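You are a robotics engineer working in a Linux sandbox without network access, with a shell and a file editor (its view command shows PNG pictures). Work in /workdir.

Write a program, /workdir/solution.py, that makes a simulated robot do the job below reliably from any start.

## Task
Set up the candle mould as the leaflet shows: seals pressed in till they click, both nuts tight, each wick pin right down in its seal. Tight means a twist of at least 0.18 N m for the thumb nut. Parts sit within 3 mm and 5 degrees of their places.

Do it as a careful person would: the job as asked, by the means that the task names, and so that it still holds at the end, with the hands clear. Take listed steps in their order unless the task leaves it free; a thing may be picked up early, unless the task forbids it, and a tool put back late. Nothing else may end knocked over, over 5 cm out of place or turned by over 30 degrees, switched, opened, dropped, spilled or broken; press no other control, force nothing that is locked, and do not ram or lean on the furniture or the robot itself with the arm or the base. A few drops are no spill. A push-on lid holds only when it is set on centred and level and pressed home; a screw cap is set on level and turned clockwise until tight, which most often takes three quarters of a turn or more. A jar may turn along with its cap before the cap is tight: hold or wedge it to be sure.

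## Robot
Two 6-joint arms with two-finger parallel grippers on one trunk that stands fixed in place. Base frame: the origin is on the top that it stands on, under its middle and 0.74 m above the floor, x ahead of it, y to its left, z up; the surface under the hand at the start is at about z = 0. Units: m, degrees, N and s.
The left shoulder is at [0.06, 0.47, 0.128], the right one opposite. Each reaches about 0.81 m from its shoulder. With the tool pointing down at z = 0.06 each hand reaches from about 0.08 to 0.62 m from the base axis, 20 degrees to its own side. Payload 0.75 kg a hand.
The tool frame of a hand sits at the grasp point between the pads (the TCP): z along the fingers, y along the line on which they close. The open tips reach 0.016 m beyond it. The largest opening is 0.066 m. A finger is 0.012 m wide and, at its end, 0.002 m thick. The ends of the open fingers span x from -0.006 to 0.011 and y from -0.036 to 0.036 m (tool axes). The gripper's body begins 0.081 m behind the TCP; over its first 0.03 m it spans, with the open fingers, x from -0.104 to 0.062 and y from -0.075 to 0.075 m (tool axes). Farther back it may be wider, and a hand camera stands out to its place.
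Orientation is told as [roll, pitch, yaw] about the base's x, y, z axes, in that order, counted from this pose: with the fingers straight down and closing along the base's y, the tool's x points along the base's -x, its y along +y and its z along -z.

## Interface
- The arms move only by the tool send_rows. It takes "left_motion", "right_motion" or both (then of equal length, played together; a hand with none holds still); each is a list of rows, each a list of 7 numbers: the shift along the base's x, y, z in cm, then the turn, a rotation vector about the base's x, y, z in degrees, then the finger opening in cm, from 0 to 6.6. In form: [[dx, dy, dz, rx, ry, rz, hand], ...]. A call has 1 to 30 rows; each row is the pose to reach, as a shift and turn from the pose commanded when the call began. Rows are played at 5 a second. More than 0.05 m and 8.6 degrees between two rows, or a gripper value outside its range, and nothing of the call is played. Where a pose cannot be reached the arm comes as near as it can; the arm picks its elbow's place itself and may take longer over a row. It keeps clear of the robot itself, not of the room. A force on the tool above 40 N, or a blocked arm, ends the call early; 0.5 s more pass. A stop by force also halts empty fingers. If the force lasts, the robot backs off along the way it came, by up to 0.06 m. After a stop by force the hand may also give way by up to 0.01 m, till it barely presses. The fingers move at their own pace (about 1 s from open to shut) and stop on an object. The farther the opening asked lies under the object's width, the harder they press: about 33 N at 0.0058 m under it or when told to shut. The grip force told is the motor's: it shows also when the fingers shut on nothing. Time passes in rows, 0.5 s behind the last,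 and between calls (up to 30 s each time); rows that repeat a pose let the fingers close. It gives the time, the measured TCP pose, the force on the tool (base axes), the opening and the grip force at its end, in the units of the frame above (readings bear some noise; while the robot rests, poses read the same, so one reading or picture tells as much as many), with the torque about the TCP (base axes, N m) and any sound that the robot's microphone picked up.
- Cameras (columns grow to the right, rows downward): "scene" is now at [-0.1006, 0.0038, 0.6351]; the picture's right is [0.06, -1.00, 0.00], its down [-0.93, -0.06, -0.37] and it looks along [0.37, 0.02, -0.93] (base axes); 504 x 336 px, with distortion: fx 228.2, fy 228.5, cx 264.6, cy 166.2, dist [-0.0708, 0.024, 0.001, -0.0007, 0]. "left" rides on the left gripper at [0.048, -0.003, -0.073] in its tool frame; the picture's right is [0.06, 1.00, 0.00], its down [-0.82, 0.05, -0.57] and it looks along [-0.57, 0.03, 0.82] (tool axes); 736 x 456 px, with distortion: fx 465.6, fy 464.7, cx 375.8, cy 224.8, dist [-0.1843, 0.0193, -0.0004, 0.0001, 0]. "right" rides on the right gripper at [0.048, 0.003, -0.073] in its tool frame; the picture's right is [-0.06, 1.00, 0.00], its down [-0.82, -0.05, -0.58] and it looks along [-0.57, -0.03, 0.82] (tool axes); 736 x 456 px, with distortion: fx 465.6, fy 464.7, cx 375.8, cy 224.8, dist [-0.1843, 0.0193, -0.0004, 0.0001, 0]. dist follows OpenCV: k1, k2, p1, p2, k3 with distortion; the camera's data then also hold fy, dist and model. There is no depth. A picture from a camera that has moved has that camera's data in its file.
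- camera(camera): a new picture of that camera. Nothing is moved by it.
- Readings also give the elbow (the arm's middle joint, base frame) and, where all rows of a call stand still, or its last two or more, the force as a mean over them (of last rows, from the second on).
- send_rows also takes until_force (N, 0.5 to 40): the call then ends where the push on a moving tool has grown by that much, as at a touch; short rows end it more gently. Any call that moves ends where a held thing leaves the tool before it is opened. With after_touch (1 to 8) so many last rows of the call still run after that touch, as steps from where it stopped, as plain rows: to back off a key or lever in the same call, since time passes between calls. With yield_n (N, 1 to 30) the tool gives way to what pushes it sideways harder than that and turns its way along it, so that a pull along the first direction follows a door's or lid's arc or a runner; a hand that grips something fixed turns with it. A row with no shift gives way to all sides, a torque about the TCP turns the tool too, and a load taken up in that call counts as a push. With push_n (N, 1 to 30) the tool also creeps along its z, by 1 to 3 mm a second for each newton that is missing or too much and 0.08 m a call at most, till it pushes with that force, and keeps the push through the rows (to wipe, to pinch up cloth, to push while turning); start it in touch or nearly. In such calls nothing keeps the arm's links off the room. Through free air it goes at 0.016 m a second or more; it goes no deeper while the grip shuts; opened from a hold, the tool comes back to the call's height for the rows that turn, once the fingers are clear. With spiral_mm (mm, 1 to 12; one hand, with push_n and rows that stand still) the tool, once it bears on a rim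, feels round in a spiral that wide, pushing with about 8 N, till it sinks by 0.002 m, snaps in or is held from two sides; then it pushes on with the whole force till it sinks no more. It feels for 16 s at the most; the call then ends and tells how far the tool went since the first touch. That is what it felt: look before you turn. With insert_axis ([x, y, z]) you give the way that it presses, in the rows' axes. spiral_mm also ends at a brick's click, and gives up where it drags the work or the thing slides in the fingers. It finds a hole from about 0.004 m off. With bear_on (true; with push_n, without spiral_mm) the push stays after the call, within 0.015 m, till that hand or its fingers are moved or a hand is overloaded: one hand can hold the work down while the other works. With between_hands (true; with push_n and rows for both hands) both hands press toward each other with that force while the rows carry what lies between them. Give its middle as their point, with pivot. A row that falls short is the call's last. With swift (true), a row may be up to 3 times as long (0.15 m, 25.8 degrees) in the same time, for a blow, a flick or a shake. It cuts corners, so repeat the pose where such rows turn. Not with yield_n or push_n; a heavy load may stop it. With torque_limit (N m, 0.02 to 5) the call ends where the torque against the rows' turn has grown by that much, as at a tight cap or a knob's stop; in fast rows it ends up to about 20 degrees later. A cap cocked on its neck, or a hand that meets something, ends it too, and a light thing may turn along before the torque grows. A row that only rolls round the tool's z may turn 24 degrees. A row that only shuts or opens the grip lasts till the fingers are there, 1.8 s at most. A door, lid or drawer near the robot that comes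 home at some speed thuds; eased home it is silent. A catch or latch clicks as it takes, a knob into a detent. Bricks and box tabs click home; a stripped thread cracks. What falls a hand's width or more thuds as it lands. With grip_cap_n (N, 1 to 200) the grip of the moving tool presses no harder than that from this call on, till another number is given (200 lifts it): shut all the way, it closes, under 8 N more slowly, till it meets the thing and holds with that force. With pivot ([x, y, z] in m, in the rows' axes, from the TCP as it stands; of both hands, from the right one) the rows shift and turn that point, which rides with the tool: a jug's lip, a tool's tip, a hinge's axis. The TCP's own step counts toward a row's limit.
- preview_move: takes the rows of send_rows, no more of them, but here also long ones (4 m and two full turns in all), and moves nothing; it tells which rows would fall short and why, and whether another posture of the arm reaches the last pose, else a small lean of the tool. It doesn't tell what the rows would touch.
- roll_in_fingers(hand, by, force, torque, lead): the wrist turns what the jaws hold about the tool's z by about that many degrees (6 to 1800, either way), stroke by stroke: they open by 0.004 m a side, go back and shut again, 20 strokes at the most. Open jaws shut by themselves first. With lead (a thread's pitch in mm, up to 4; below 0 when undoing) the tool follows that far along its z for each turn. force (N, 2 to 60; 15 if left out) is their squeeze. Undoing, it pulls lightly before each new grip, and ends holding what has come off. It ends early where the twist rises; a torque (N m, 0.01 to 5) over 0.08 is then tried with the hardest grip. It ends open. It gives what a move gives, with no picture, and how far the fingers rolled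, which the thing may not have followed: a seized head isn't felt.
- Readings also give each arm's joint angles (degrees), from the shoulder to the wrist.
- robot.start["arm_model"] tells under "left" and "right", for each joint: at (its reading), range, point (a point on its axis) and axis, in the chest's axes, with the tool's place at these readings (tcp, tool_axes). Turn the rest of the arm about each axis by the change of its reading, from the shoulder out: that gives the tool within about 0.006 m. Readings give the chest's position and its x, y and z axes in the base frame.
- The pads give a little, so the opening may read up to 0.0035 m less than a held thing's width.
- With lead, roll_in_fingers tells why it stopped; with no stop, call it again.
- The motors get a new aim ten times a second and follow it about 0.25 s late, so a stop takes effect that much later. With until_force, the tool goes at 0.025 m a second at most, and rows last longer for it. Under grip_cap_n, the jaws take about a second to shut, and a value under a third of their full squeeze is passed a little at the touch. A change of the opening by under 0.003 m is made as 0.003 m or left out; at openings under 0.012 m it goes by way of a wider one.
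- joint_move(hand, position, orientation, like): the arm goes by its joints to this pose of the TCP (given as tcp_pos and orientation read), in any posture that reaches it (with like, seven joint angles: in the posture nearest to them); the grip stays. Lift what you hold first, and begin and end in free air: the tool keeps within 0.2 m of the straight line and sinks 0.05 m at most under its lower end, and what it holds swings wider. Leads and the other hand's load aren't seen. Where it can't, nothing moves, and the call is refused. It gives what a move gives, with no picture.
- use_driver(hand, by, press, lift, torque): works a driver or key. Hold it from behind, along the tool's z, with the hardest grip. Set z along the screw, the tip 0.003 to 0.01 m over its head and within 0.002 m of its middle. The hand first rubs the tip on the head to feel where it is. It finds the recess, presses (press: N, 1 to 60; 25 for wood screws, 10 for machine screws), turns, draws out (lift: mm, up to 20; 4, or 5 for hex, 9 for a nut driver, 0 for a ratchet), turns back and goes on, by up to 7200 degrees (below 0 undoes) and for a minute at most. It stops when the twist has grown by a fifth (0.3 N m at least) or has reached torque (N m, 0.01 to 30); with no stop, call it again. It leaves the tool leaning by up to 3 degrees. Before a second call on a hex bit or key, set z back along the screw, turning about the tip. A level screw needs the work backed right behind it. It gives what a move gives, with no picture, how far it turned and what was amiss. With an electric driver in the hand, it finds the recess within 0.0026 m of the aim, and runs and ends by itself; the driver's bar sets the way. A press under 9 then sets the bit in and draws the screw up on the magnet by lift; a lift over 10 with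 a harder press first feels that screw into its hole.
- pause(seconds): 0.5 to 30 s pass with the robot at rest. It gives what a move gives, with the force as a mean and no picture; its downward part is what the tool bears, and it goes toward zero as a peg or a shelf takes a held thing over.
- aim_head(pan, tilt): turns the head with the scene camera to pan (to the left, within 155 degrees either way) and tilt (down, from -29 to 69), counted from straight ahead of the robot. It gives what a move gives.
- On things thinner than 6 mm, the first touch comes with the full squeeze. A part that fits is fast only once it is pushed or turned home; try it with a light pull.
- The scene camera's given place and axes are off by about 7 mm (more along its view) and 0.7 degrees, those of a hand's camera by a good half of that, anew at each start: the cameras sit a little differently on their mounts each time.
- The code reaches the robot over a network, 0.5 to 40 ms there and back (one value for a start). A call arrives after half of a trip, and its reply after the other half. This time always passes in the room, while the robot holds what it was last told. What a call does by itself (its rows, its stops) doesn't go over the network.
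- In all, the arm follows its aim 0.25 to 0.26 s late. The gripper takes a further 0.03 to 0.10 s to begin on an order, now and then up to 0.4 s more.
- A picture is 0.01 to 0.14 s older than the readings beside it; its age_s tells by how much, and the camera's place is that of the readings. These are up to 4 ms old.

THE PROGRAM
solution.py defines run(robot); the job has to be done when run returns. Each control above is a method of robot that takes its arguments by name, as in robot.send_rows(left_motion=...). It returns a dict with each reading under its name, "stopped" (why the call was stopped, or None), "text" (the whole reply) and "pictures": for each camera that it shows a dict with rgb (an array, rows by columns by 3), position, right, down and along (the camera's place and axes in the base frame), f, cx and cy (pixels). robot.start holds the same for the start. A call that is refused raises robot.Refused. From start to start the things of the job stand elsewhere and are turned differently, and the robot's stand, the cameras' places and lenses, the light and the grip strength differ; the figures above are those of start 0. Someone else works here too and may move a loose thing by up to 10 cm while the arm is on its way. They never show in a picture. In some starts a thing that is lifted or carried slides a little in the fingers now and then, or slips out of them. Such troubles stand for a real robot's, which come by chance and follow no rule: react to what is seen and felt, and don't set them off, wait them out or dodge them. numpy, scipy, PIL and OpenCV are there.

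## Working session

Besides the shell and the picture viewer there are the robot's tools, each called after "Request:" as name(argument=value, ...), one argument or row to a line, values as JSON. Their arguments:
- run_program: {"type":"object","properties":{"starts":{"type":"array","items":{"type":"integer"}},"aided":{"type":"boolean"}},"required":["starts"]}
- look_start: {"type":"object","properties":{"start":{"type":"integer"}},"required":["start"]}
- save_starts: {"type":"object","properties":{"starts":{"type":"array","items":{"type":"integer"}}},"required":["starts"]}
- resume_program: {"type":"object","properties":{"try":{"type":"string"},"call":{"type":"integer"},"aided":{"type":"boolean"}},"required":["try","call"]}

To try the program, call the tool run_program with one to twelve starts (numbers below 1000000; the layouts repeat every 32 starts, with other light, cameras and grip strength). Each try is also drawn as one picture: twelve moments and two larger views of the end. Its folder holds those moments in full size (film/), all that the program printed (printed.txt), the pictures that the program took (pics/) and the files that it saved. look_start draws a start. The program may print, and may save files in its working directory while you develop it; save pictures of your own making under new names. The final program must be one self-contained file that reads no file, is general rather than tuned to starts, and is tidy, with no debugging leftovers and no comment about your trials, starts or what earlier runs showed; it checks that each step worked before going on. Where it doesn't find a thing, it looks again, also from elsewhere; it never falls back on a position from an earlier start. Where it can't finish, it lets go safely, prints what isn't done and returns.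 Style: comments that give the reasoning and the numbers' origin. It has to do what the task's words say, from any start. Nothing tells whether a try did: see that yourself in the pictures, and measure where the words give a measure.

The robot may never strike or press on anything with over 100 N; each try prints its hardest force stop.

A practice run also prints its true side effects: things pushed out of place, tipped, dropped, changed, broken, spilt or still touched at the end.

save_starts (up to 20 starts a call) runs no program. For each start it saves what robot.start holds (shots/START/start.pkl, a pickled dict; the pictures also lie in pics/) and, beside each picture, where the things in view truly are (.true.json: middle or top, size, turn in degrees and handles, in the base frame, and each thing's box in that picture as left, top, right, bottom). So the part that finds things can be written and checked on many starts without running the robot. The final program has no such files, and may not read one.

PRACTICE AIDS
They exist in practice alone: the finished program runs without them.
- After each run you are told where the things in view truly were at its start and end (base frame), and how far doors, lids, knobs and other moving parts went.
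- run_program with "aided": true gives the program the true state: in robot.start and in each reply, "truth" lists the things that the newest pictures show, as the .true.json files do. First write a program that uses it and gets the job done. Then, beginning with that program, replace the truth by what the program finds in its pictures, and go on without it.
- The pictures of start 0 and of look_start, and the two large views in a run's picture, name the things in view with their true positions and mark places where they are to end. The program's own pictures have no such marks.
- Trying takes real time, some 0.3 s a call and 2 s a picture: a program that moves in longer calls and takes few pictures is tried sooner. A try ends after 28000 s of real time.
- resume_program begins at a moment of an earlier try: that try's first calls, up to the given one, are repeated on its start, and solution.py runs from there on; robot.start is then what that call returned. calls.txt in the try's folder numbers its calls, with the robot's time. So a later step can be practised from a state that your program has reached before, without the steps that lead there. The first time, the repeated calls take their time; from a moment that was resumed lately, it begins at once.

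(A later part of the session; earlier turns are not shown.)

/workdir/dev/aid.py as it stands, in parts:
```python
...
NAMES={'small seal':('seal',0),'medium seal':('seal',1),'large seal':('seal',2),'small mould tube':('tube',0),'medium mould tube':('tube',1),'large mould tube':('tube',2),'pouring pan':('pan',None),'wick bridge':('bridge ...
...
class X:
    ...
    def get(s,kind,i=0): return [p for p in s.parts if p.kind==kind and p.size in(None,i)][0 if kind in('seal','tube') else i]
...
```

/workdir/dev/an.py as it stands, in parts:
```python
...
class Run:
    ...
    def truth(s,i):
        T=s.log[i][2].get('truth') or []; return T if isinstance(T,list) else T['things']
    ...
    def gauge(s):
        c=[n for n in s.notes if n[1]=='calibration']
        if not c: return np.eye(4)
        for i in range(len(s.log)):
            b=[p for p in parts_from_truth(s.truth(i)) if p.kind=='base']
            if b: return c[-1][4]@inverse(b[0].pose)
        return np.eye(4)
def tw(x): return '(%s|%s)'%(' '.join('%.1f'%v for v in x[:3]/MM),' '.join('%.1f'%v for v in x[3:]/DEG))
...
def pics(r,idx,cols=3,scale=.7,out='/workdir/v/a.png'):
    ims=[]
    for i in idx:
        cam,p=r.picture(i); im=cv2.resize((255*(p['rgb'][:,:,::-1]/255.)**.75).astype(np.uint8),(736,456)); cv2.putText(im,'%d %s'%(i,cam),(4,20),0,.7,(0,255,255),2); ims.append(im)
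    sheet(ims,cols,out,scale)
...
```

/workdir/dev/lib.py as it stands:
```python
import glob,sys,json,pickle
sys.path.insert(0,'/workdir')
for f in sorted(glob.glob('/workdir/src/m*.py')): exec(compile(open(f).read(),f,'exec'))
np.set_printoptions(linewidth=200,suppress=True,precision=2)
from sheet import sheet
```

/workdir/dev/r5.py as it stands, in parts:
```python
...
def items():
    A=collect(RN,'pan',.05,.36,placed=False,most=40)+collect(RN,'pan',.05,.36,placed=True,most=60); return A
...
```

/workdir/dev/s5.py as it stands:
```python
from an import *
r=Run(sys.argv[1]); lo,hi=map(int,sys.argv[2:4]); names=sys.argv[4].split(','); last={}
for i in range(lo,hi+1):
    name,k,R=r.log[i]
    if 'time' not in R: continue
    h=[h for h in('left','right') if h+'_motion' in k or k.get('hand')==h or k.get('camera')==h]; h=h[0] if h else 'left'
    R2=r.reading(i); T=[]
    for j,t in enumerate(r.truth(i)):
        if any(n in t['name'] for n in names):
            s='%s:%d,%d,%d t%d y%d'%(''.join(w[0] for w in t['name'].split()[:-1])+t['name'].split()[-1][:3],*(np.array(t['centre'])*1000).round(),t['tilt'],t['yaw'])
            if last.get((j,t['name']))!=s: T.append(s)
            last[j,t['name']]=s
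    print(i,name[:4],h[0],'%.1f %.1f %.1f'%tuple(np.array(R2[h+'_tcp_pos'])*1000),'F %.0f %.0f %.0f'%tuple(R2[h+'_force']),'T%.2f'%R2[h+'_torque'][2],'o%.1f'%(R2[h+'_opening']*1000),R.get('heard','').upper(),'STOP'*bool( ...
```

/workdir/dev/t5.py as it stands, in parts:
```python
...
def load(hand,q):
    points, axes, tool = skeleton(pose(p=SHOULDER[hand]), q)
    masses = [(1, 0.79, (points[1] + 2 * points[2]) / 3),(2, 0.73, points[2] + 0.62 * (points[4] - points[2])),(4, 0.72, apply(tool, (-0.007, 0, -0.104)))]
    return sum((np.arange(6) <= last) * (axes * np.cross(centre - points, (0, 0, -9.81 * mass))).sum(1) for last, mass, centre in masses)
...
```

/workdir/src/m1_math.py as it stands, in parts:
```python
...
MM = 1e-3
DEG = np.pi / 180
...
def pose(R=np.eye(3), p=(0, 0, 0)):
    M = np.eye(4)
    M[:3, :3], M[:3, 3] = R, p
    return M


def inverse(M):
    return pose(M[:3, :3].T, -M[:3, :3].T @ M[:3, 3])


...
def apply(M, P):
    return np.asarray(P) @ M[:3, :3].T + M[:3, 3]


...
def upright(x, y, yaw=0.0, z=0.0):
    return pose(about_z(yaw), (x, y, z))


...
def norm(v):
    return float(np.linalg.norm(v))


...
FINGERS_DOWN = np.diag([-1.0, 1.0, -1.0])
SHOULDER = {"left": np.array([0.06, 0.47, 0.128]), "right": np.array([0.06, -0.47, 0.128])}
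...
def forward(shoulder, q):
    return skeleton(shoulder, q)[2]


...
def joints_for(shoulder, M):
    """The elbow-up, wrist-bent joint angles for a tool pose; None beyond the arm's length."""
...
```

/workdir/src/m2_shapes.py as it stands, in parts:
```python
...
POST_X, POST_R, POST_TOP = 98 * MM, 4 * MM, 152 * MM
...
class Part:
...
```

```bash
cd /workdir/dev && python3 an.py 031_start13 270 540 stroke | cut -c1-200
```

```text
271 533s measure medium tube flip 0 sup 0.73 n 92 moved (-0.5 -0.9 -0.8|0.0 -0.0 -0.0) err [-0.7 -0.8 -1.3] tilt 0.0/0
273 536s settle 0 (0.3 -0.4 0.0|-0.1 0.0 0.3)
274 538s grip medium tube short 1.1 F 28
277 544s grasp sup 0.82 n 87 (0.3 -0.2 -0.4|0.2 0.5 -0.0) err [ 0.3  0.1 -0.5] tilt 0.8/0
277 544s grasp sup 0.76 n 85 (0.3 -0.4 0.4|0.2 1.5 -0.0) err [ 0.   0.4 -1.2] tilt 1.7/0
277 544s local sup 0.93 n 30 (0.7 0.3 -0.4|0.0 -0.0 -0.0)
278 544s gone 0.62 w 0.07 (-0.2 -0.0 -0.0|0.0 0.0 -0.0)
282 551s settle 3 (-0.6 0.6 -0.7|0.3 0.2 -0.1)
283 552s stage 4 (0.0 0.5 0.1|-0.2 -0.0 0.2) [2.5, -3.4, 5.3] 
284 554s stage 0 (-0.2 0.3 -0.8|-0.1 -0.1 -0.2) [0.6, -0.4, 13.6] 
289 562s mould (-0.4 -0.1 -0.1|0.1 0.1 0.1) sup 0.77 n 240
289 562s seated medium tube sup 0.96 n 44 (0.1 -0.3 -0.8|0.1 0.1 0.0)
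== 291 562s plan large tube cost 0.3 True left 20 [ 0.3  -0.08  0.03]
293 566s measure large tube flip 0 sup 0.90 n 108 moved (-0.6 -1.7 0.1|0.0 -0.0 -0.0) err [-1.2 -1.4 -0.4] tilt 0.0/0
296 571s settle 1 (-0.4 -0.3 1.7|-0.2 -0.0 -0.1)
297 573s grip large tube short 1.0 F 28
300 580s grasp sup 0.79 n 101 (0.4 -1.0 0.2|-0.1 0.9 0.1) err [-0.5  0.4 -1.4] tilt 1.3/0
300 580s grasp sup 0.78 n 100 (0.4 -1.0 0.2|-0.2 1.0 0.1) err [-0.5  0.5 -1.4] tilt 1.4/0
300 580s local sup 0.85 n 32 (0.4 0.5 -0.7|-0.0 -0.0 0.3)
304 587s settle 3 (0.6 -1.4 2.4|-0.1 -0.1 -0.2)
305 588s stage 4 (0.2 0.5 -1.8|0.3 -0.0 0.2) [0.7, -2.8, 4.3] 
306 590s stage 0 (-0.1 -0.4 -0.9|0.0 -0.1 -0.1) [4.9, -11.1, 17.9] 
311 597s mould (0.3 -0.2 -0.1|0.1 0.1 0.1) sup 0.76 n 224
311 597s seated large tube sup 0.89 n 52 (0.3 -0.0 -1.0|0.1 0.1 0.0)
== 314 601s plan pan cost 5.5 True right 10 [ 0.3  -0.03  0.1 ]
316 606s measure pan flip 0 sup 0.91 n 221 moved (0.4 -0.4 -0.5|-0.0 -0.0 -0.1) err [-0.  -0.8 -0.5] tilt 0.0/0
316 606s measure pan flip 3 sup 0.63 n 221 moved (0.8 -1.1 -0.2|-0.0 -0.0 179.9) err [ 0.3 -1.4 -0.2] tilt 0.0/0
319 611s settle 1 (0.2 0.6 1.3|-0.2 0.1 0.1)
320 612s grip pan short 0.0 F 28
324 624s grasp sup 0.62 n 205 (0.9 -0.2 4.5|-0.0 0.4 -0.2) err [-0.9  1.5  2.7] tilt 0.3/1
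324 624s grasp sup 0.85 n 210 (-0.2 0.5 6.7|0.3 -0.7 0.2) err [-0.3 -0.   0.8] tilt 0.9/1
324 624s local sup 0.00 n 0 (0.0 0.0 0.0|-0.0 -0.0 -0.0)
325 624s gone 0.59 w 0.08 (-0.3 0.0 -0.0|0.0 0.0 -0.0)
329 630s settle 3 (1.1 1.2 2.9|0.7 -0.4 -0.1)
330 632s stage 45 (0.4 0.9 -3.4|-0.2 0.1 -0.2) [14.3, 26.7, 3.1] 
331 632s grasp sup 0.86 n 210 (-0.0 0.0 0.0|0.1 0.0 -0.0) err [-0.3 -0.3  0.5] tilt 0.3/0
331 632s grasp sup 0.86 n 210 (-0.0 0.0 0.0|0.1 0.0 -0.0) err [-0.3 -0.3  0.5] tilt 0.3/0
332 634s stage 23 (0.1 -0.1 -2.8|-0.3 0.2 -0.2) [12.9, 26.0, 1.9] 
333 638s stage 0 (0.1 -0.3 0.3|0.4 -0.1 -0.3) [6.9, 13.3, 17.0] 
339 650s mould (-0.1 -0.0 -0.1|-0.0 0.1 -0.0) sup 0.56 n 91
339 650s seated pan sup 0.91 n 217 (-0.3 -0.4 0.4|0.1 -0.1 -0.2)
== 342 654s plan bridge cost 0.9 True right 0 [ 0.3  -0.03  0.12]
344 657s measure bridge flip 0 sup 0.70 n 96 moved (1.0 -0.4 -0.2|0.0 -0.0 -0.0) err [ 0.3 -0.4 -0.2] tilt 0.0/0
344 657s measure bridge flip 3 sup 0.48 n 96 moved (1.0 -0.3 -0.2|0.0 0.0 180.0) err [ 0.3 -0.3 -0.3] tilt 0.0/0
349 665s settle 3 (-0.4 -0.2 -0.1|0.1 -0.1 0.3)
350 667s grip bridge short 0.6 F 28
353 672s grasp sup 0.96 n 74 (-0.4 -0.4 0.1|0.0 -0.2 0.0) err [-0.2 -0.8 -0.2] tilt 0.7/0
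353 672s grasp sup 0.96 n 74 (-0.4 -0.4 0.2|0.1 -0.3 0.0) err [-0.2 -0.7 -0.3] tilt 0.7/0
353 672s local sup 0.98 n 38 (0.2 -0.9 0.6|-0.0 0.0 -0.2)
357 679s settle 3 (-1.1 -0.0 -1.1|-0.2 0.2 0.0)
358 681s stage 23 (0.1 0.0 2.0|0.3 -0.3 -0.2) [11.6, 20.2, 3.9] 
359 681s grasp sup 0.96 n 74 (0.0 -0.0 -0.0|0.1 0.0 0.0) err [-0.3 -0.9  0.5] tilt 0.5/0
359 681s grasp sup 0.96 n 74 (0.0 -0.0 -0.0|0.1 0.0 0.0) err [-0.3 -0.9  0.5] tilt 0.5/0
360 685s stage 0 (0.1 0.3 -0.4|0.1 -0.1 0.1) [-2.9, -4.8, 6.5] 
365 692s mould (0.7 -0.5 0.3|0.1 0.0 -0.3) sup 0.76 n 237
365 692s seated bridge sup 0.64 n 112 (-0.2 -0.2 -0.1|-0.1 0.1 0.0)
== 375 692s plan nut cost 1.3 True right 0 [ 0.3  -0.13  0.15]
377 701s measure nut flip 0 sup 0.80 n 75 moved (-0.7 -0.7 1.3|-0.0 0.0 0.0) err [-0.5 -0.3  1.3] tilt 0.0/0
381 708s settle 2 (0.6 -0.1 0.6|-0.2 -0.1 -0.0)
382 709s grip nut short 1.4 F 29
385 715s grasp sup 0.68 n 52 (0.1 -0.1 -0.2|-0.2 1.2 0.0) err [-1.1 -1.7  1.6] tilt 1.3/0
385 715s grasp sup 0.68 n 52 (0.1 -0.1 -0.3|-0.2 1.5 0.0) err [-1.2 -1.7  1.7] tilt 1.6/0
385 715s local sup 0.59 n 96 (0.5 0.0 0.4|0.0 -0.0 0.0)
389 721s settle 3 (0.5 -0.4 -2.1|-0.4 0.1 0.1)
390 724s stage 0 (0.4 -0.5 0.8|-0.2 0.0 -0.5) [-3.7, -5.4, 6.3] 
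392 727s pull [-0.79 -0.1   0.41] [-4.5, -5.2, -20.4]
== 398 731s plan nut cost 10.4 False right -20 [0.44 0.04 0.  ]
400 736s measure nut flip 0 sup 0.76 n 75 moved (-0.0 0.6 1.9|0.0 0.0 0.0) err [0.2 0.2 1.9] tilt 0.0/0
402 740s settle 0 (0.0 0.3 -0.6|0.5 -0.2 0.3)
403 741s grip nut short 1.7 F 28
406 747s grasp sup 0.77 n 58 (-0.5 -0.7 1.0|-0.5 0.2 1.0) err [0.6 0.7 1. ] tilt 0.3/0
406 747s grasp sup 0.80 n 53 (-0.2 -0.8 0.6|-0.8 0.8 0.9) err [0.6 0.9 1.4] tilt 0.4/0
410 755s settle 3 (-2.1 -0.6 -1.4|-0.2 0.3 -0.1)
411 757s stage 0 (2.2 0.5 1.0|0.1 -0.1 -0.4) [-0.4, 1.0, 8.7] 
== 417 766s plan nut cost 2.2 True left 0 [0.3  0.07 0.15]
419 770s measure nut flip 0 sup 0.87 n 75 moved (0.7 2.0 1.1|0.0 0.0 -0.0) err [-1.4  1.4  1.1] tilt 0.0/0
424 779s settle 3 (-0.8 1.2 -1.5|0.3 0.1 0.1)
425 780s grip nut short 1.7 F 28
428 786s grasp sup 0.66 n 54 (0.1 -0.4 0.3|-0.1 1.6 0.0) err [-1.3  1.3  1.2] tilt 1.4/0
428 786s grasp sup 0.67 n 54 (0.1 -0.5 0.3|-0.5 1.6 0.0) err [-1.4  1.2  1.2] tilt 1.5/0
428 786s trouble the nut is not on the axis of the hand's roll
== 430 788s plan nut cost 6.5 False left 0 [0.44 0.07 0.  ]
432 793s grasp sup 0.83 n 54 (-0.0 0.1 0.1|0.1 -0.3 -0.0) err [-2.   0.9  1.3] tilt 0.4/2
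432 793s grasp sup 0.83 n 54 (-0.0 0.1 0.1|0.1 -0.3 -0.0) err [-2.   0.9  1.3] tilt 0.4/2
436 801s settle 3 (-1.8 0.1 0.6|-0.1 0.1 -0.3)
437 803s stage 0 (0.3 -0.5 0.8|-0.2 0.0 -0.3) [-7.2, 8.4, 11.0] 
== 442 807s plan nut cost 1.3 True left 0 [0.3  0.07 0.15]
444 809s measure nut flip 0 sup 0.86 n 75 moved (0.3 -0.9 0.9|0.0 0.0 -0.0) err [-0.9  1.5  0.9] tilt 0.0/0
446 812s settle 0 (-0.0 0.3 1.5|-0.0 -0.2 0.1)
447 814s grip nut short 1.7 F 28
450 819s grasp sup 0.69 n 52 (0.3 -0.3 -0.2|-0.2 1.7 0.0) err [-1.   0.3  1.7] tilt 1.7/0
450 819s grasp sup 0.68 n 51 (0.4 -0.3 -0.4|-0.6 1.8 0.0) err [-1.1  0.4  1.9] tilt 1.9/0
450 819s local sup 0.81 n 105 (0.6 0.3 0.2|-0.0 0.0 -0.4)
452 822s settle 1 (-0.3 -0.0 -0.2|-0.3 0.1 -0.3)
453 824s stage 0 (1.1 -0.8 5.8|-1.0 -0.3 -0.2) [3.4, -4.9, 17.7] 
== 455 826s plan nut cost 0.9 True left 0 [0.3  0.07 0.15]
457 828s grasp sup 0.75 n 51 (0.0 0.1 2.8|0.0 5.6 -0.0) err [-1.   0.1  0.8] tilt 5.4/6
457 828s grasp sup 0.75 n 52 (0.0 0.1 2.7|-0.1 5.9 0.0) err [-1.1  0.1  0.8] tilt 5.8/6
457 828s trouble the nut is not on the axis of the hand's roll
== 459 830s plan nut cost 6.7 False left 0 [0.44 0.07 0.  ]
461 835s grasp sup 0.82 n 52 (-0.1 -0.0 0.1|0.1 0.5 -0.0) err [-1.7  1.8  0.3] tilt 0.5/1
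461 835s grasp sup 0.83 n 52 (-0.1 0.0 0.1|0.3 0.6 -0.0) err [-1.7  1.8  0.3] tilt 0.6/1
465 842s settle 3 (0.0 -0.2 -0.1|0.1 0.0 0.2)
466 845s stage 0 (0.3 0.1 0.2|-0.2 -0.2 -0.4) [1.2, 0.3, 10.4] 
== 471 849s plan nut cost 1.3 True left 0 [0.3  0.07 0.15]
473 850s measure nut flip 0 sup 0.86 n 75 moved (0.1 -0.0 1.3|0.0 0.0 0.0) err [-1.1  1.4  1.2] tilt 0.0/0
478 859s settle 3 (1.1 -1.0 1.0|-0.6 -0.7 -0.0)
479 861s grip nut short 1.7 F 28
482 866s grasp sup 0.69 n 53 (-0.2 -0.2 1.7|0.1 4.5 0.0) err [-0.8  0.8  1.2] tilt 4.9/4
482 866s grasp sup 0.68 n 52 (-0.1 -0.2 1.5|0.3 5.0 0.0) err [-0.9  0.9  1.4] tilt 5.5/4
482 866s local sup 0.81 n 115 (0.2 0.3 0.2|0.0 0.0 -0.4)
486 872s settle 3 (-1.3 1.1 -2.4|0.5 0.6 0.2)
487 875s stage 0 (0.3 -2.6 5.9|-0.8 -0.6 -0.3) [-1.6, 2.4, 10.6] 
491 883s mould (0.3 -0.6 0.1|0.0 -0.0 -0.5) sup 0.69 n 390
== 493 886s plan nut cost 0.9 True left 0 [0.3  0.07 0.15]
495 890s grasp sup 0.80 n 52 (0.1 0.1 -0.2|0.1 0.9 -0.0) err [-1.4  0.6  1.4] tilt 0.6/0
495 890s grasp sup 0.80 n 53 (0.1 0.1 -0.3|0.1 1.1 -0.0) err [-1.5  0.7  1.5] tilt 0.8/0
495 890s trouble the nut is not on the axis of the hand's roll
== 497 892s plan nut cost 6.7 False left 0 [0.44 0.07 0.  ]
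499 897s grasp sup 0.84 n 53 (-0.1 -0.1 0.2|0.0 -0.1 0.0) err [-1.8  1.2  1.1] tilt 0.3/1
499 897s grasp sup 0.84 n 53 (-0.1 -0.1 0.2|0.1 -0.1 -0.0) err [-1.7  1.2  1. ] tilt 0.4/1
503 905s settle 3 (-1.1 0.6 0.3|0.1 -0.0 -0.6)
504 907s stage 0 (0.0 -0.4 0.5|-0.1 -0.2 -0.2) [4.7, -4.1, 13.3] 
== 509 911s plan nut cost 1.3 True left 0 [0.3  0.07 0.15]
511 912s measure nut flip 0 sup 0.87 n 75 moved (0.1 -0.2 1.2|0.0 0.0 -0.0) err [-1.1  1.2  1.2] tilt 0.0/0
513 916s settle 0 (-0.6 0.1 -0.8|0.2 -0.1 0.1)
514 917s grip nut short 1.7 F 28
517 923s grasp sup 0.67 n 53 (-0.4 0.1 0.2|0.1 1.6 -0.0) err [-1.   0.3  1.2] tilt 1.6/0
517 923s grasp sup 0.67 n 52 (-0.4 0.1 0.2|0.2 1.7 -0.0) err [-1.   0.3  1.2] tilt 1.7/0
517 923s local sup 0.80 n 107 (0.2 0.8 -0.1|-0.0 -0.0 0.1)
521 929s settle 3 (-0.1 0.1 1.5|0.4 0.3 -0.0)
522 931s stage 0 (0.4 -0.5 5.8|-1.0 -0.6 0.1) [4.6, -8.2, 17.6] 
527 939s grasp sup 0.85 n 52 (-0.0 0.0 -0.1|0.1 3.4 -0.0) err [-1.2 -1.6  0.6] tilt 2.9/3
527 939s grasp sup 0.86 n 52 (0.1 0.0 -0.5|0.3 4.6 -0.0) err [-1.3 -1.7  0.9] tilt 4.1/3
531 947s settle 3 (1.8 -0.9 -0.5|-0.4 -0.1 -0.1)
532 949s stage 0 (-0.1 0.9 0.7|0.1 0.3 -0.3) [1.8, -4.8, 13.1] 
```

```bash
cd /workdir/dev && cat > t4.py <<'E'
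from an import *
r=Run('031_start2')
for i in (795,796,823,824,825,826):
    name,k,R=r.log[i]
    print(i,name,{a:b for a,b in R.items() if a.startswith('left') or a in('stopped','time','heard')}); 
    print([t for t in r.truth(i) if 'pin' in t['name']])
print(np.round(r.log[825][1]['left_motion'],2))
pics(r,[818,832],2,1)
E
python3 t4.py; grep -n "^82[4-6]" ../runs/031_start2/calls.txt | cut -c1-600
```

```text
795 send_rows {'stopped': None, 'time': 1241.6, 'left_tcp_pos': [0.4293, 0.3393, 0.1173], 'left_orientation': [2.2, 55.8, 62.3], 'left_force': [-2.0, -0.5, -0.5], 'left_mean force': [-2.97, -0.13, 0.19], 'left_torque': [0.11, -0.17, 0.15], 'left_opening': 0.0123, 'left_grip_force': 33.0, 'left_joint angles': [-1.5, 26.6, 0.0, 91.3, 45.1, 97.1, 50.6], 'left_elbow': [0.2481, 0.475, 0.3697], "left joints allow a turn about the tool's z of": [220.0, -120.0]}
[{'name': 'wick pin', 'centre': [0.436, 0.335, 0.072], 'size': [0.014, 0.014, 0.133], 'yaw': -90.0, 'tilt': 1, 'foot_top_z': [0.005, 0.138]}, {'name': 'wick pin', 'centre': [0.436, 0.29, 0.072], 'size': [0.014, 0.014, 0.133], 'yaw': -90.0, 'tilt': 1, 'foot_top_z': [0.005, 0.138]}, {'name': 'wick pin', 'centre': [0.436, 0.245, 0.072], 'size': [0.014, 0.014, 0.133], 'yaw': -90.0, 'tilt': 1, 'foot_top_z': [0.005, 0.138]}]
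796 send_rows {'stopped': None, 'time': 1243.9, 'left_tcp_pos': [0.431, 0.3392, 0.1631], 'left_orientation': [1.9, 55.3, 62.5], 'left_force': [2.2, -1.6, -6.2], 'left_torque': [0.21, -0.27, 0.19], 'left_opening': 0.0123, 'left_grip_force': 33.5, 'left_joint angles': [-1.5, 22.9, 0.0, 87.5, 45.9, 101.7, 56.1], 'left_elbow': [0.2319, 0.474, 0.381], "left joints allow a turn about the tool's z of": [230.0, -110.0]}
[{'name': 'wick pin', 'centre': [0.436, 0.335, 0.118], 'size': [0.014, 0.014, 0.133], 'yaw': -91.0, 'tilt': 0, 'foot_top_z': [0.052, 0.185]}, {'name': 'wick pin', 'centre': [0.436, 0.29, 0.072], 'size': [0.014, 0.014, 0.133], 'yaw': -90.0, 'tilt': 1, 'foot_top_z': [0.005, 0.138]}, {'name': 'wick pin', 'centre': [0.436, 0.245, 0.072], 'size': [0.014, 0.014, 0.133], 'yaw': -90.0, 'tilt': 1, 'foot_top_z': [0.005, 0.138]}]
823 send_rows {'stopped': None, 'time': 1290.7, 'left_tcp_pos': [0.428, 0.2943, 0.1168], 'left_orientation': [1.7, 56.0, 61.6], 'left_force': [-1.3, 0.9, 2.3], 'left_torque': [-0.04, 0.17, -0.16], 'left_opening': 0.0301, 'left_grip_force': 0.0, 'left_joint angles': [4.2, 26.8, 0.0, 91.3, 48.2, 93.5, 53.6], 'left_elbow': [0.2481, 0.4558, 0.3688], "left joints allow a turn about the tool's z of": [220.0, -120.0]}
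[{'name': 'wick pin', 'centre': [0.305, -0.031, 0.092], 'size': [0.014, 0.014, 0.133], 'yaw': -115.0, 'tilt': 0, 'foot_top_z': [0.026, 0.159]}, {'name': 'wick pin', 'centre': [0.436, 0.29, 0.072], 'size': [0.014, 0.014, 0.133], 'yaw': -90.0, 'tilt': 1, 'foot_top_z': [0.005, 0.138]}, {'name': 'wick pin', 'centre': [0.436, 0.245, 0.072], 'size': [0.014, 0.014, 0.133], 'yaw': -90.0, 'tilt': 1, 'foot_top_z': [0.005, 0.138]}]
824 send_rows {'stopped': None, 'time': 1292.0, 'left_tcp_pos': [0.4282, 0.2946, 0.1166], 'left_orientation': [1.2, 56.1, 61.1], 'left_force': [-1.4, 0.0, 1.9], 'left_mean force': [-4.14, 0.52, 1.4], 'left_torque': [0.02, 0.07, -0.19], 'left_opening': 0.0123, 'left_grip_force': 33.3, 'left_joint angles': [4.1, 26.8, 0.0, 91.2, 48.2, 93.6, 53.2], 'left_elbow': [0.248, 0.457, 0.369], "left joints allow a turn about the tool's z of": [220.0, -120.0]}
[{'name': 'wick pin', 'centre': [0.305, -0.031, 0.092], 'size': [0.014, 0.014, 0.133], 'yaw': -115.0, 'tilt': 0, 'foot_top_z': [0.026, 0.159]}, {'name': 'wick pin', 'centre': [0.437, 0.289, 0.071], 'size': [0.014, 0.014, 0.133], 'yaw': -91.0, 'tilt': 1, 'foot_top_z': [0.005, 0.138]}, {'name': 'wick pin', 'centre': [0.436, 0.245, 0.072], 'size': [0.014, 0.014, 0.133], 'yaw': -90.0, 'tilt': 1, 'foot_top_z': [0.005, 0.138]}]
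825 send_rows {'stopped': 'stopped in row 8 (left hand): the force on the tool passed its limit at 40 N (the readings are from after the stop); the commanded pose is now the measured one', 'time': 1294.0, 'left_tcp_pos': [0.4283, 0.295, 0.1347], 'left_orientation': [3.8, 55.2, 63.0], 'left_force': [-3.5, 0.9, 6.0], 'left_torque': [-0.15, 0.19, -0.09], 'left_opening': 0.0, 'left_grip_force': 25.9, 'left_joint angles': [4.4, 25.5, 0.0, 89.1, 47.3, 96.0, 57.0], 'left_elbow': [0.242, 0.4561, 0.373], "left joints allow a turn about the tool's z of": [230.0, -110.0]}
[{'name': 'wick pin', 'centre': [0.305, -0.031, 0.092], 'size': [0.014, 0.014, 0.133], 'yaw': -115.0, 'tilt': 0, 'foot_top_z': [0.026, 0.159]}, {'name': 'wick pin', 'centre': [0.436, 0.29, 0.071], 'size': [0.014, 0.014, 0.133], 'yaw': -95.0, 'tilt': 2, 'foot_top_z': [0.005, 0.138]}, {'name': 'wick pin', 'centre': [0.436, 0.245, 0.072], 'size': [0.014, 0.014, 0.133], 'yaw': -90.0, 'tilt': 1, 'foot_top_z': [0.005, 0.138]}]
826 pause {'stopped': None, 'time': 1296.1, 'left_tcp_pos': [0.4281, 0.2936, 0.1322], 'left_orientation': [4.0, 55.0, 63.1], 'left_force': [1.2, 0.0, 3.6], 'left_mean force': [1.07, 0.52, 5.27], 'left_torque': [-0.2, 0.27, -0.2], 'left_opening': 0.0, 'left_grip_force': 26.5, 'left_joint angles': [4.6, 25.7, 0.0, 89.2, 47.2, 95.7, 57.0], 'left_elbow': [0.243, 0.4552, 0.3731]}
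[{'name': 'wick pin', 'centre': [0.305, -0.031, 0.092], 'size': [0.014, 0.014, 0.133], 'yaw': -115.0, 'tilt': 0, 'foot_top_z': [0.026, 0.159]}, {'name': 'wick pin', 'centre': [0.433, 0.291, 0.071], 'size': [0.014, 0.014, 0.133], 'yaw': -89.0, 'tilt': 5, 'foot_top_z': [0.004, 0.138]}, {'name': 'wick pin', 'centre': [0.436, 0.245, 0.072], 'size': [0.014, 0.014, 0.133], 'yaw': -90.0, 'tilt': 1, 'foot_top_z': [0.005, 0.138]}]
[[ 0.18 -0.02  1.48 -0.33 -1.65 -0.3   0.  ]
 [ 0.18 -0.03  2.04 -0.25 -1.68 -0.17  0.  ]
 [ 0.17 -0.03  2.6  -0.17 -1.71 -0.03  0.  ]
 [ 0.17 -0.03  3.17 -0.09 -1.74  0.11  0.  ]
 [ 0.17 -0.04  3.73 -0.   -1.77  0.25  0.  ]
 [ 0.17 -0.04  4.29  0.08 -1.8   0.38  0.  ]
 [ 0.16 -0.05  4.86  0.15 -1.83  0.52  0.  ]
 [ 0.16 -0.05  5.42  0.23 -1.86  0.66  0.  ]
 [ 0.16 -0.05  5.42  0.23 -1.86  0.66  0.  ]]
824:824 1292.0 s send_rows
825:825 1294.0 s send_rows
826:826 1296.1 s pause
```

View /workdir/v/a.png

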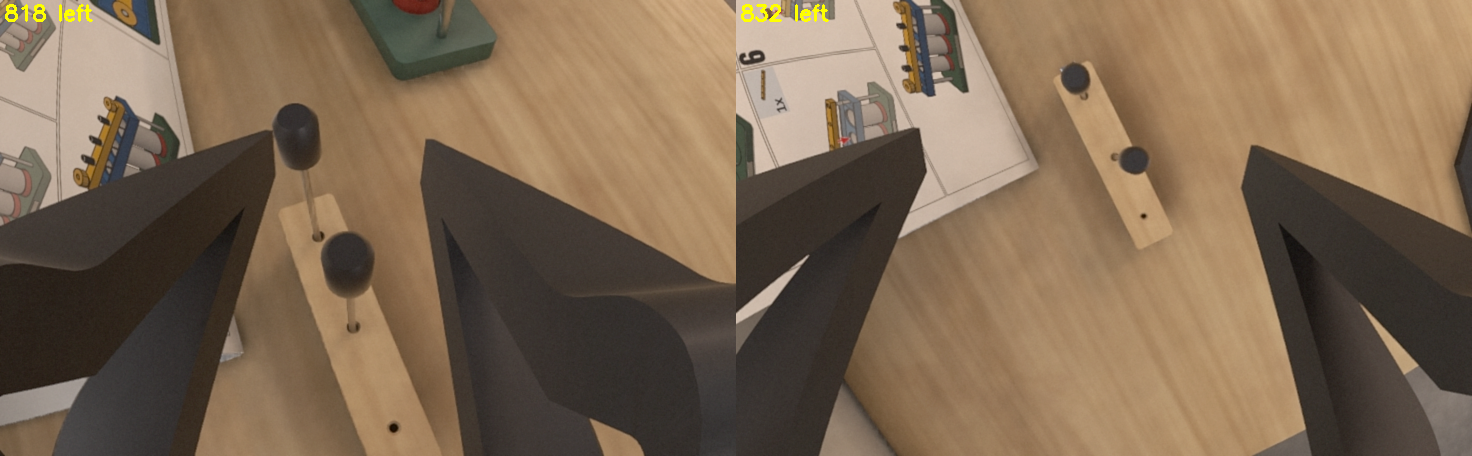

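```bash
cd /workdir/dev && cat > st.py <<'E'
from an import *
import os
for d in sorted(glob.glob('/workdir/runs/%s_*'%sys.argv[1])):
    log,notes=pickle.load(open(d+'/log.pkl','rb'))
    s=os.path.basename(d)
    for h in('left','right'):
        N=[n for n in notes if n[1]=='settle' and n[2]==h]
        k=np.array([n[3] for n in N]); e=np.array([norm(n[4][:2]) for n in N])/MM
        print(s,h,len(N),'tries',np.bincount(k,minlength=4),'err pct50/80/95 %.1f %.1f %.1f max %.1f'%(*np.percentile(e,[50,80,95]),e.max()))
    # time by phase
    T=lambda i: next(log[j][2]['time'] for j in range(i,-1,-1) if 'time' in log[j][2])
    marks=[(0,'survey')]
    for n in notes:
        if n[1]=='plan' and n[2].split()[-1]!=marks[-1][1]: marks.append((n[0],n[2].split()[-1]))
        if n[1]=='stroke' and marks[-1][1]=='nut': marks.append((n[0],'tight'))
    marks.append((len(log)-1,''))
    print('   ',' '.join('%s %.0fs/%d'%(a[1],T(b[0])-T(a[0]),b[0]-a[0]) for a,b in zip(marks,marks[1:])),'pics',sum(l[0]=='camera' for l in log),'previews',sum(l[0]=='preview_move' for l in log))
E
python3 st.py 031
```

```text
031_start10 left 62 tries [23 10  5 24] err pct50/80/95 0.6 1.2 1.4 max 2.1
031_start10 right 52 tries [23  9 10 10] err pct50/80/95 0.5 1.1 1.3 max 1.5
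    survey 201s/71 seal 136s/78 tube 128s/81 pan 90s/56 bridge 37s/28 nut 253s/147 tight 506s/361 pin 150s/75 pics 83 previews 68
031_start11 left 59 tries [22  5 12 20] err pct50/80/95 0.7 1.2 1.8 max 2.2
031_start11 right 48 tries [13 12  7 16] err pct50/80/95 0.8 1.3 2.0 max 2.7
    survey 155s/65 seal 159s/91 tube 118s/79 pan 46s/28 bridge 35s/31 nut 157s/76 tight 547s/408 pin 155s/81 pics 67 previews 66
031_start13 left 28 tries [ 5  3  1 19] err pct50/80/95 0.8 1.5 1.8 max 2.0
031_start13 right 11 tries [2 1 1 7] err pct50/80/95 0.7 1.7 1.9 max 2.2
    survey 203s/74 seal 174s/100 tube 225s/140 pan 52s/28 bridge 38s/33 nut 266s/161 pics 81 previews 61
031_start15 left 54 tries [23  3  4 24] err pct50/80/95 0.8 1.2 2.0 max 2.6
031_start15 right 52 tries [23  5  7 17] err pct50/80/95 0.7 1.1 1.5 max 2.5
    survey 262s/85 seal 156s/86 tube 112s/70 pan 42s/27 bridge 39s/29 nut 177s/103 tight 487s/354 pin 189s/91 pics 75 previews 57
031_start16 left 58 tries [24  9  6 19] err pct50/80/95 0.7 1.1 1.6 max 2.1
031_start16 right 52 tries [24  8  5 15] err pct50/80/95 0.6 1.1 1.8 max 2.0
    survey 130s/59 seal 128s/76 tube 132s/81 pan 91s/52 bridge 38s/29 nut 130s/70 tight 501s/372 pin 156s/81 pics 66 previews 58
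031_start2 left 56 tries [21 12  8 15] err pct50/80/95 0.5 1.0 1.3 max 1.5
031_start2 right 52 tries [10 11  6 25] err pct50/80/95 0.8 1.3 1.9 max 2.2
    survey 175s/63 seal 116s/70 tube 121s/81 pan 58s/40 bridge 81s/62 nut 146s/79 tight 532s/393 pin 176s/76 pics 87 previews 50
031_start6 left 61 tries [23 13  9 16] err pct50/80/95 0.6 1.1 2.0 max 2.3
031_start6 right 47 tries [19 13  3 12] err pct50/80/95 0.5 1.1 1.6 max 2.3
    survey 128s/67 seal 167s/91 tube 139s/86 pan 47s/29 bridge 49s/38 nut 144s/80 tight 487s/354 pin 147s/76 pics 69 previews 66
031_start9 left 58 tries [21 12  5 20] err pct50/80/95 0.7 1.2 1.7 max 4.2
031_start9 right 52 tries [18 12  7 15] err pct50/80/95 0.5 1.0 1.6 max 2.0
    survey 153s/60 seal 115s/73 tube 117s/72 pan 88s/52 bridge 70s/52 nut 152s/81 tight 513s/388 pin 153s/79 pics 72 previews 57
```

```bash
cd /workdir/dev && cat > nu.py <<'E'
from an import *
import os
for d in sorted(glob.glob('/workdir/runs/%s_*'%sys.argv[1])):
    r=Run(os.path.basename(d)); print(os.path.basename(d))
    last={}
    for n in r.notes:
        last[n[1]]=n
        if n[1]=='stage' and n[2]=='nut' and last['plan'][4]:
            i=n[0]; T=r.truth(i-1); b=[t for t in T if t['name']=='mould base']; br=[t for t in T if t['name']=='wick bridge']
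            nut=[t for t in T if t['name']=='thumb nut' and t['centre'][2]>.158]
            off=''
            if br and nut:
                B=upright(*br[0]['centre'][:2],br[0]['yaw']*DEG); L=apply(inverse(B),nut[0]['centre']); off='true off %.1f %.1f tilt %d'%((L[0]-np.sign(L[0])*POST_X)/MM,L[1]/MM,nut[0]['tilt'])
            print('  ',i,last['plan'][5],'settle',last['settle'][3],tw(last['settle'][4]),'local',tw(last['local'][5])[:14],'end',tw(n[4]),off)
        if n[1]=='trouble' and 'axis' in n[2]: print('   askew; pick settle',tw(last['settle'][4]),'grasp',tw(last['grasp'][5]))
E
python3 nu.py 031
```

```text
031_start10
   askew; pick settle (-0.3 -0.1 0.5|0.0 -0.0 0.4) grasp (0.9 -0.1 -0.8|-0.3 1.4 0.0)
   346 right settle 2 (0.2 0.2 1.1|-0.1 -0.2 0.0) local (0.2 -0.3 0.4| end (-0.6 -0.4 0.8|0.2 -0.1 -0.2) true off 0.0 0.0 tilt 1
   391 left settle 2 (-0.4 -0.0 -0.2|-0.0 -0.2 -0.0) local (-0.1 0.1 -0.1 end (0.2 -0.5 1.5|-0.3 -0.4 -0.2) true off -0.0 0.3 tilt 1
   askew; pick settle (-0.4 -0.0 -0.2|-0.0 -0.2 -0.0) grasp (1.0 0.1 -1.0|-0.3 5.2 0.0)
   422 left settle 0 (-0.2 0.3 0.3|0.2 0.2 0.1) local (-0.1 0.1 0.2| end (0.1 0.1 4.4|-0.4 -0.1 -0.2) true off -0.0 0.3 tilt 1
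   435 left settle 3 (-0.1 0.1 -1.3|-0.0 0.1 0.1) local (-0.0 0.4 0.5| end (0.2 -1.3 5.8|-0.7 -0.4 -0.4) true off 2.0 0.3 tilt 2
   444 left settle 3 (-0.4 -0.9 -0.9|0.1 0.1 -0.3) local (-0.1 0.5 0.5| end (0.1 -0.2 0.8|-0.3 -0.1 -0.1) true off -2.0 -0.7 tilt 1
031_start11
   307 right settle 3 (-0.2 -0.2 0.3|-0.2 0.4 0.1) local (0.1 -0.0 0.3| end (-0.4 -0.1 0.7|0.1 -0.1 -0.4) true off -1.0 1.0 tilt 1
   351 left settle 3 (0.9 -1.3 2.0|-0.1 -0.1 -0.1) local (0.1 0.5 0.1|0 end (-0.1 1.0 0.9|0.1 0.1 0.1) true off -1.0 0.0 tilt 1
031_start13
   390 right settle 3 (0.5 -0.4 -2.1|-0.4 0.1 0.1) local (0.5 0.0 0.4|0 end (0.4 -0.5 0.8|-0.2 0.0 -0.5) true off -1.0 -1.0 tilt 2
   askew; pick settle (-0.8 1.2 -1.5|0.3 0.1 0.1) grasp (0.1 -0.5 0.3|-0.5 1.6 0.0)
   453 left settle 1 (-0.3 -0.0 -0.2|-0.3 0.1 -0.3) local (0.6 0.3 0.2|- end (1.1 -0.8 5.8|-1.0 -0.3 -0.2) true off -0.0 0.3 tilt 2
   askew; pick settle (-0.3 -0.0 -0.2|-0.3 0.1 -0.3) grasp (0.0 0.1 2.7|-0.1 5.9 0.0)
   487 left settle 3 (-1.3 1.1 -2.4|0.5 0.6 0.2) local (0.2 0.3 0.2|0 end (0.3 -2.6 5.9|-0.8 -0.6 -0.3) true off 1.0 1.3 tilt 2
   askew; pick settle (-1.3 1.1 -2.4|0.5 0.6 0.2) grasp (0.1 0.1 -0.3|0.1 1.1 -0.0)
   522 left settle 3 (-0.1 0.1 1.5|0.4 0.3 -0.0) local (0.2 0.8 -0.1| end (0.4 -0.5 5.8|-1.0 -0.6 0.1) true off 1.0 1.3 tilt 2
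   532 left settle 3 (1.8 -0.9 -0.5|-0.4 -0.1 -0.1) local (0.2 0.8 -0.1| end (-0.1 0.9 0.7|0.1 0.3 -0.3) 
031_start15
   askew; pick settle (0.6 -0.2 -0.1|0.1 -0.0 0.0) grasp (0.5 0.6 -0.4|-0.3 1.6 -0.0)
   335 right settle 0 (-0.0 0.3 0.5|0.5 -0.0 0.2) local (-0.4 -0.6 -0. end (-0.7 -0.1 1.4|-0.1 -0.1 -0.1) true off 0.0 1.0 tilt 1
   381 left settle 1 (-0.1 -0.2 -0.5|0.3 -0.0 -0.2) local (-0.6 -0.2 -0. end (-0.3 1.2 1.2|-0.2 -0.0 0.2) true off 1.0 0.0 tilt 2
031_start16
   309 right settle 0 (0.1 -0.0 1.2|0.1 0.1 0.2) local (-0.8 -0.2 0.5 end (-0.0 -0.5 0.9|0.1 -0.1 -0.2) true off 0.0 0.0 tilt 1
   348 left settle 3 (0.3 0.6 -0.1|0.2 0.2 -0.0) local (0.1 0.1 0.1|- end (-0.9 0.9 0.4|-0.0 0.2 -0.0) true off 0.0 1.0 tilt 1
031_start2
   332 right settle 3 (0.7 0.5 -0.2|0.1 0.0 -0.2) local (-0.0 -0.2 0.2 end (-0.3 -0.5 1.2|0.2 -0.2 -0.1) true off 0.0 -1.0 tilt 1
   377 left settle 3 (-0.4 0.2 -2.1|0.0 -0.0 0.2) local (-0.5 0.0 0.2| end (0.8 0.1 0.1|0.1 -0.2 -0.2) true off 0.0 1.0 tilt 1
031_start6
   321 right settle 0 (0.0 0.3 -1.3|0.3 0.1 0.3) local (-0.1 -0.4 0.4 end (-0.3 -0.5 1.6|-0.2 -0.1 -0.3) true off 0.0 0.0 tilt 1
   372 left settle 3 (2.0 -0.7 1.4|0.0 -0.4 0.2) local (0.5 -1.1 -0.2 end (-0.1 0.9 0.8|0.1 0.1 -0.1) true off 0.0 -1.7 tilt 1
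031_start9
   322 right settle 2 (0.2 0.1 -0.0|-0.1 0.2 -0.2) local (0.5 -0.0 -0.2 end (-0.5 -1.3 1.8|0.0 -0.0 -0.1) true off -2.0 0.0 tilt 2
   372 left settle 3 (0.1 -0.6 0.6|0.1 0.0 0.0) local (-0.4 -0.5 -0. end (-0.5 0.2 1.2|-0.0 -0.1 -0.1) true off -1.0 1.3 tilt 2
```

```bash
cd /workdir/dev && cat > sl.py <<'E'
from an import *
import os
# slides: the held part's true centre in the tool frame, call by call
for d in sorted(glob.glob('/workdir/runs/%s_*'%sys.argv[1])):
    r=Run(os.path.basename(d)); out=[]; lifts=0
    cal=[n for n in r.notes if n[1]=='calibration']
    if not cal: continue
    cal=cal[-1]; G=r.gauge()
    for n in r.notes:
        if n[1]!='grip': continue
        lifts+=1
        i=n[0]; k=r.log[i][1]; h='left' if 'left_motion' in k else 'right'; off,sh,_=cal[3][h=='right']
        kind,size=next((v for kk,v in NAMES.items() if Part(*v).name==n[2]))
        prev=None; j=i
        while j<len(r.log):
            name,k,R=r.log[j]
            if 'time' in R:
                if R[h+'_grip_force']<10: break
                Rm=Rotation.from_euler('xyz',R[h+'_orientation'],degrees=True).as_matrix()
                tool=inverse(G)@forward(sh,joints_for(pose(p=SHOULDER[h]),pose(Rm@FINGERS_DOWN,R[h+'_tcp_pos']))+off)
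                T=[t for t in r.truth(j) if NAMES.get(t['name'])==(kind,size)]
                if T:
                    t=min(T,key=lambda t:norm(tool[:3,3]-t['centre'])); L=apply(inverse(tool),t['centre'])
                    if prev is not None and norm(L-prev)>2.6*MM and norm(L)<.09: out.append('%d %s %s t%d F%.0f'%(j,n[2],((L-prev)/MM).round(),t['tilt'],norm(R[h+'_force'])))
                    prev=L if norm(L)<.09 else prev
            j+=1
    print(os.path.basename(d),lifts,out)
E
python3 sl.py 031; python3 sl.py 027
```

```text
031_start10 17 []
031_start11 14 []
031_start13 15 ['222 small tube [-2.  1.  4.] t8 F11', '323 pan [1. 0. 7.] t1 F10', '481 nut [1. 0. 2.] t4 F21']
031_start15 15 ['151 large seal [-3. -1.  2.] t3 F6', '159 large seal [-2. -0. -2.] t0 F27', '251 pan [-1. -0.  3.] t4 F11']
031_start16 15 []
031_start2 13 ['197 large tube [ 3. -1. -0.] t0 F23', '286 bridge [2. 2. 1.] t1 F19', '825 pin [-16.  -2.   9.] t2 F7', '826 pin [ 2.  3. -2.] t5 F4']
031_start6 14 []
031_start9 15 []
027_start1 10 ['235 pan [-0.  1.  5.] t4 F16']
027_start12 13 ['316 nut [-0.  0. -3.] t0 F5']
027_start4 7 ['97 medium seal [ 2. -2. -1.] t10 F16', '235 pan [-1.  0.  9.] t9 F9', '238 pan [-1.  5. 40.] t9 F24']
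027_start7 10 ['61 small seal [-2. -1.  3.] t1 F6', '379 nut [ 2.  4. 31.] t0 F9']
```

```bash
cd /workdir/dev && python3 s5.py 031_start10 388 448 'thumb nut,mould base' | cut -c1-150 | grep -v "^4[01]" ; python3 s5.py 031_start13 450 454 'thumb nut,mould base' | cut -c1-150;  python3 s5.py 031_start13 484 488 'thumb nut,mould base' | cut -c1-150; python3 s5.py 031_start13 519 523 'thumb nut,mould base' | cut -c1-150
```

```text
388 send l 307.9 69.0 176.2 F 2 -2 5 T0.00 o26.7   tnut:303,-128,154 t0 y92 | tnut:306,66,163 t2 y-156 | mbas:304,-30,76 t0 y-91
389 send l 308.5 69.5 174.9 F 2 -2 4 T0.03 o26.7   tnut:306,67,162 t1 y-156
390 send l 308.1 69.7 175.9 F -6 9 -4 T0.03 o26.7   tnut:306,67,163 t1 y-156
391 send l 307.9 69.2 167.7 F -1 0 11 T-0.01 o26.5   tnut:305,67,155 t5 y-162
392 send l 306.1 70.1 168.3 F -4 7 -4 T0.05 o26.2   tnut:305,68,156 t7 y77
393 send l 306.7 68.5 177.1 F 4 -7 -2 T0.05 o26.2   tnut:305,66,165 t7 y77
394 send l 306.1 69.0 177.7 F -4 5 -5 T-0.01 o26.2   tnut:304,67,165 t3 y-163
395 send l 306.8 70.1 186.7 F -9 14 -7 T-0.02 o26.2   tnut:304,68,174 t4 y-163
397 send l 309.0 69.3 187.1 F 11 -17 5 T-0.01 o26.2   tnut:306,68,175 t4 y-138
399 paus l 308.8 69.5 187.2 F 11 -15 3 T0.01 o26.2   
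421 send l 307.6 69.8 175.4 F 10 -17 3 T0.05 o26.2   tnut:306,67,163 t1 y-163
422 send l 307.6 70.1 170.5 F 0 -1 14 T0.01 o26.2   tnut:306,67,158 t1 y-164
423 send l 307.8 69.1 178.6 F -4 9 -8 T0.03 o26.2   tnut:306,66,166 t0 y-164
424 send l 297.7 473.6 319.8 F 8 -0 7 T-0.03 o26.2   tnut:299,472,306 t1 y-103
425 send r 213.4 -89.4 287.6 F -4 -10 -5 T-0.02 o65.9   tnut:298,472,305 t0 y-103
427 send r 307.1 -467.9 321.3 F 8 0 6 T0.01 o65.9   
429 send l 305.2 67.7 193.2 F 5 -9 4 T0.01 o26.2   tnut:303,64,181 t2 y-176
431 send l 307.8 67.7 175.3 F 2 -3 5 T0.02 o26.2   tnut:306,65,163 t2 y-176
432 send l 308.8 67.8 175.1 F -5 11 -4 T0.01 o26.2   tnut:307,65,163 t1 y-176
433 send l 308.6 67.2 175.0 F 8 -14 1 T0.02 o26.2   tnut:307,64,163 t2 y-176
434 send l 308.0 68.4 177.0 F 4 -6 -4 T0.03 o26.2   tnut:306,65,164 t2 y-176
435 send l 308.1 67.2 171.9 F 4 -6 16 T0.01 o26.2   tnut:306,64,160 t0 y-177
436 send l 308.3 68.1 186.0 F -10 13 -6 T-0.03 o26.2   tnut:306,65,174 t1 y-177
438 send l 307.7 68.5 187.9 F 9 -15 4 T0.03 o26.2   tnut:306,65,176 t0 y177
440 send l 306.7 69.7 176.2 F 11 -18 3 T0.00 o26.2   tnut:305,66,164 t1 y177
441 send l 306.5 72.7 174.9 F 4 -8 -2 T0.04 o26.2   tnut:304,69,163 t1 y178
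442 send l 307.8 71.5 175.2 F 2 -4 -4 T0.06 o26.2   tnut:306,68,164 t1 y178
443 send l 307.5 72.6 176.1 F -2 2 -7 T0.03 o26.2   tnut:305,69,164 t1 y178
444 send l 307.3 71.5 166.5 F -3 6 4 T-0.02 o26.2   tnut:305,68,155 t0 y177
445 send l 308.0 70.4 166.5 F -6 10 -12 T0.10 o26.5   tnut:305,68,154 t0 y56
446 send l 306.9 70.8 166.8 F -6 8 -20 T-0.01 o26.5   tnut:303,-128,154 t0 y93 | tnut:304,68,154 t0 y56 | mbas:303,-30,76 t0 y-90
447 send l 306.9 70.8 166.8 F 2 -4 -9 T0.06 o26.5   
448 send l 306.9 71.0 166.8 F -1 4 -2 T0.00 o35.4   
451 send l 305.6 63.6 173.0 F 10 -18 3 T0.03 o26.3   tnut:306,66,162 t2 y164 | mbas:304,-30,76 t0 y-91
452 send l 305.6 64.0 174.6 F 0 -0 -7 T0.04 o26.3   tnut:306,67,163 t2 y165
453 send l 306.4 63.2 170.7 F 3 -5 18 T0.02 o26.3   tnut:307,66,159 t1 y164
454 send l 305.1 63.9 183.1 F -9 14 -6 T0.00 o26.3   tnut:306,67,169 t6 y164
484 send l 303.1 67.8 175.4 F 2 -4 -4 T0.03 o26.3   tnut:305,69,161 t1 y164 | mbas:304,-30,76 t0 y-91
485 send l 304.3 66.3 177.6 F -0 3 -6 T0.09 o26.3   tnut:306,67,163 t2 y165
486 send l 304.8 65.1 179.9 F 2 -2 -4 T0.04 o26.3   tnut:307,66,165 t2 y164
487 send l 304.0 63.4 174.0 F -2 2 11 T0.00 o26.3   tnut:306,64,160 t1 y164
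488 send l 304.0 64.8 187.5 F -8 12 -6 T0.02 o26.3   tnut:306,66,173 t0 y164
519 send l 306.0 63.9 176.3 F 7 -14 1 T0.04 o26.3   tnut:307,66,162 t2 y164 | tnut:303,-128,154 t0 y94 | mbas:304,-30,76 t0 y-91
520 send l 304.8 62.2 178.8 F 6 -10 -2 T0.00 o26.3   tnut:306,64,165 t2 y164
521 send l 305.8 63.4 175.4 F 8 -14 2 T-0.02 o26.3   tnut:307,66,161 t2 y164
522 send l 306.2 62.8 173.3 F 5 -8 18 T0.01 o26.3   tnut:307,65,159 t2 y164
523 send l 306.5 64.4 187.2 F -8 12 -7 T0.01 o26.3   tnut:307,67,173 t3 y164
```

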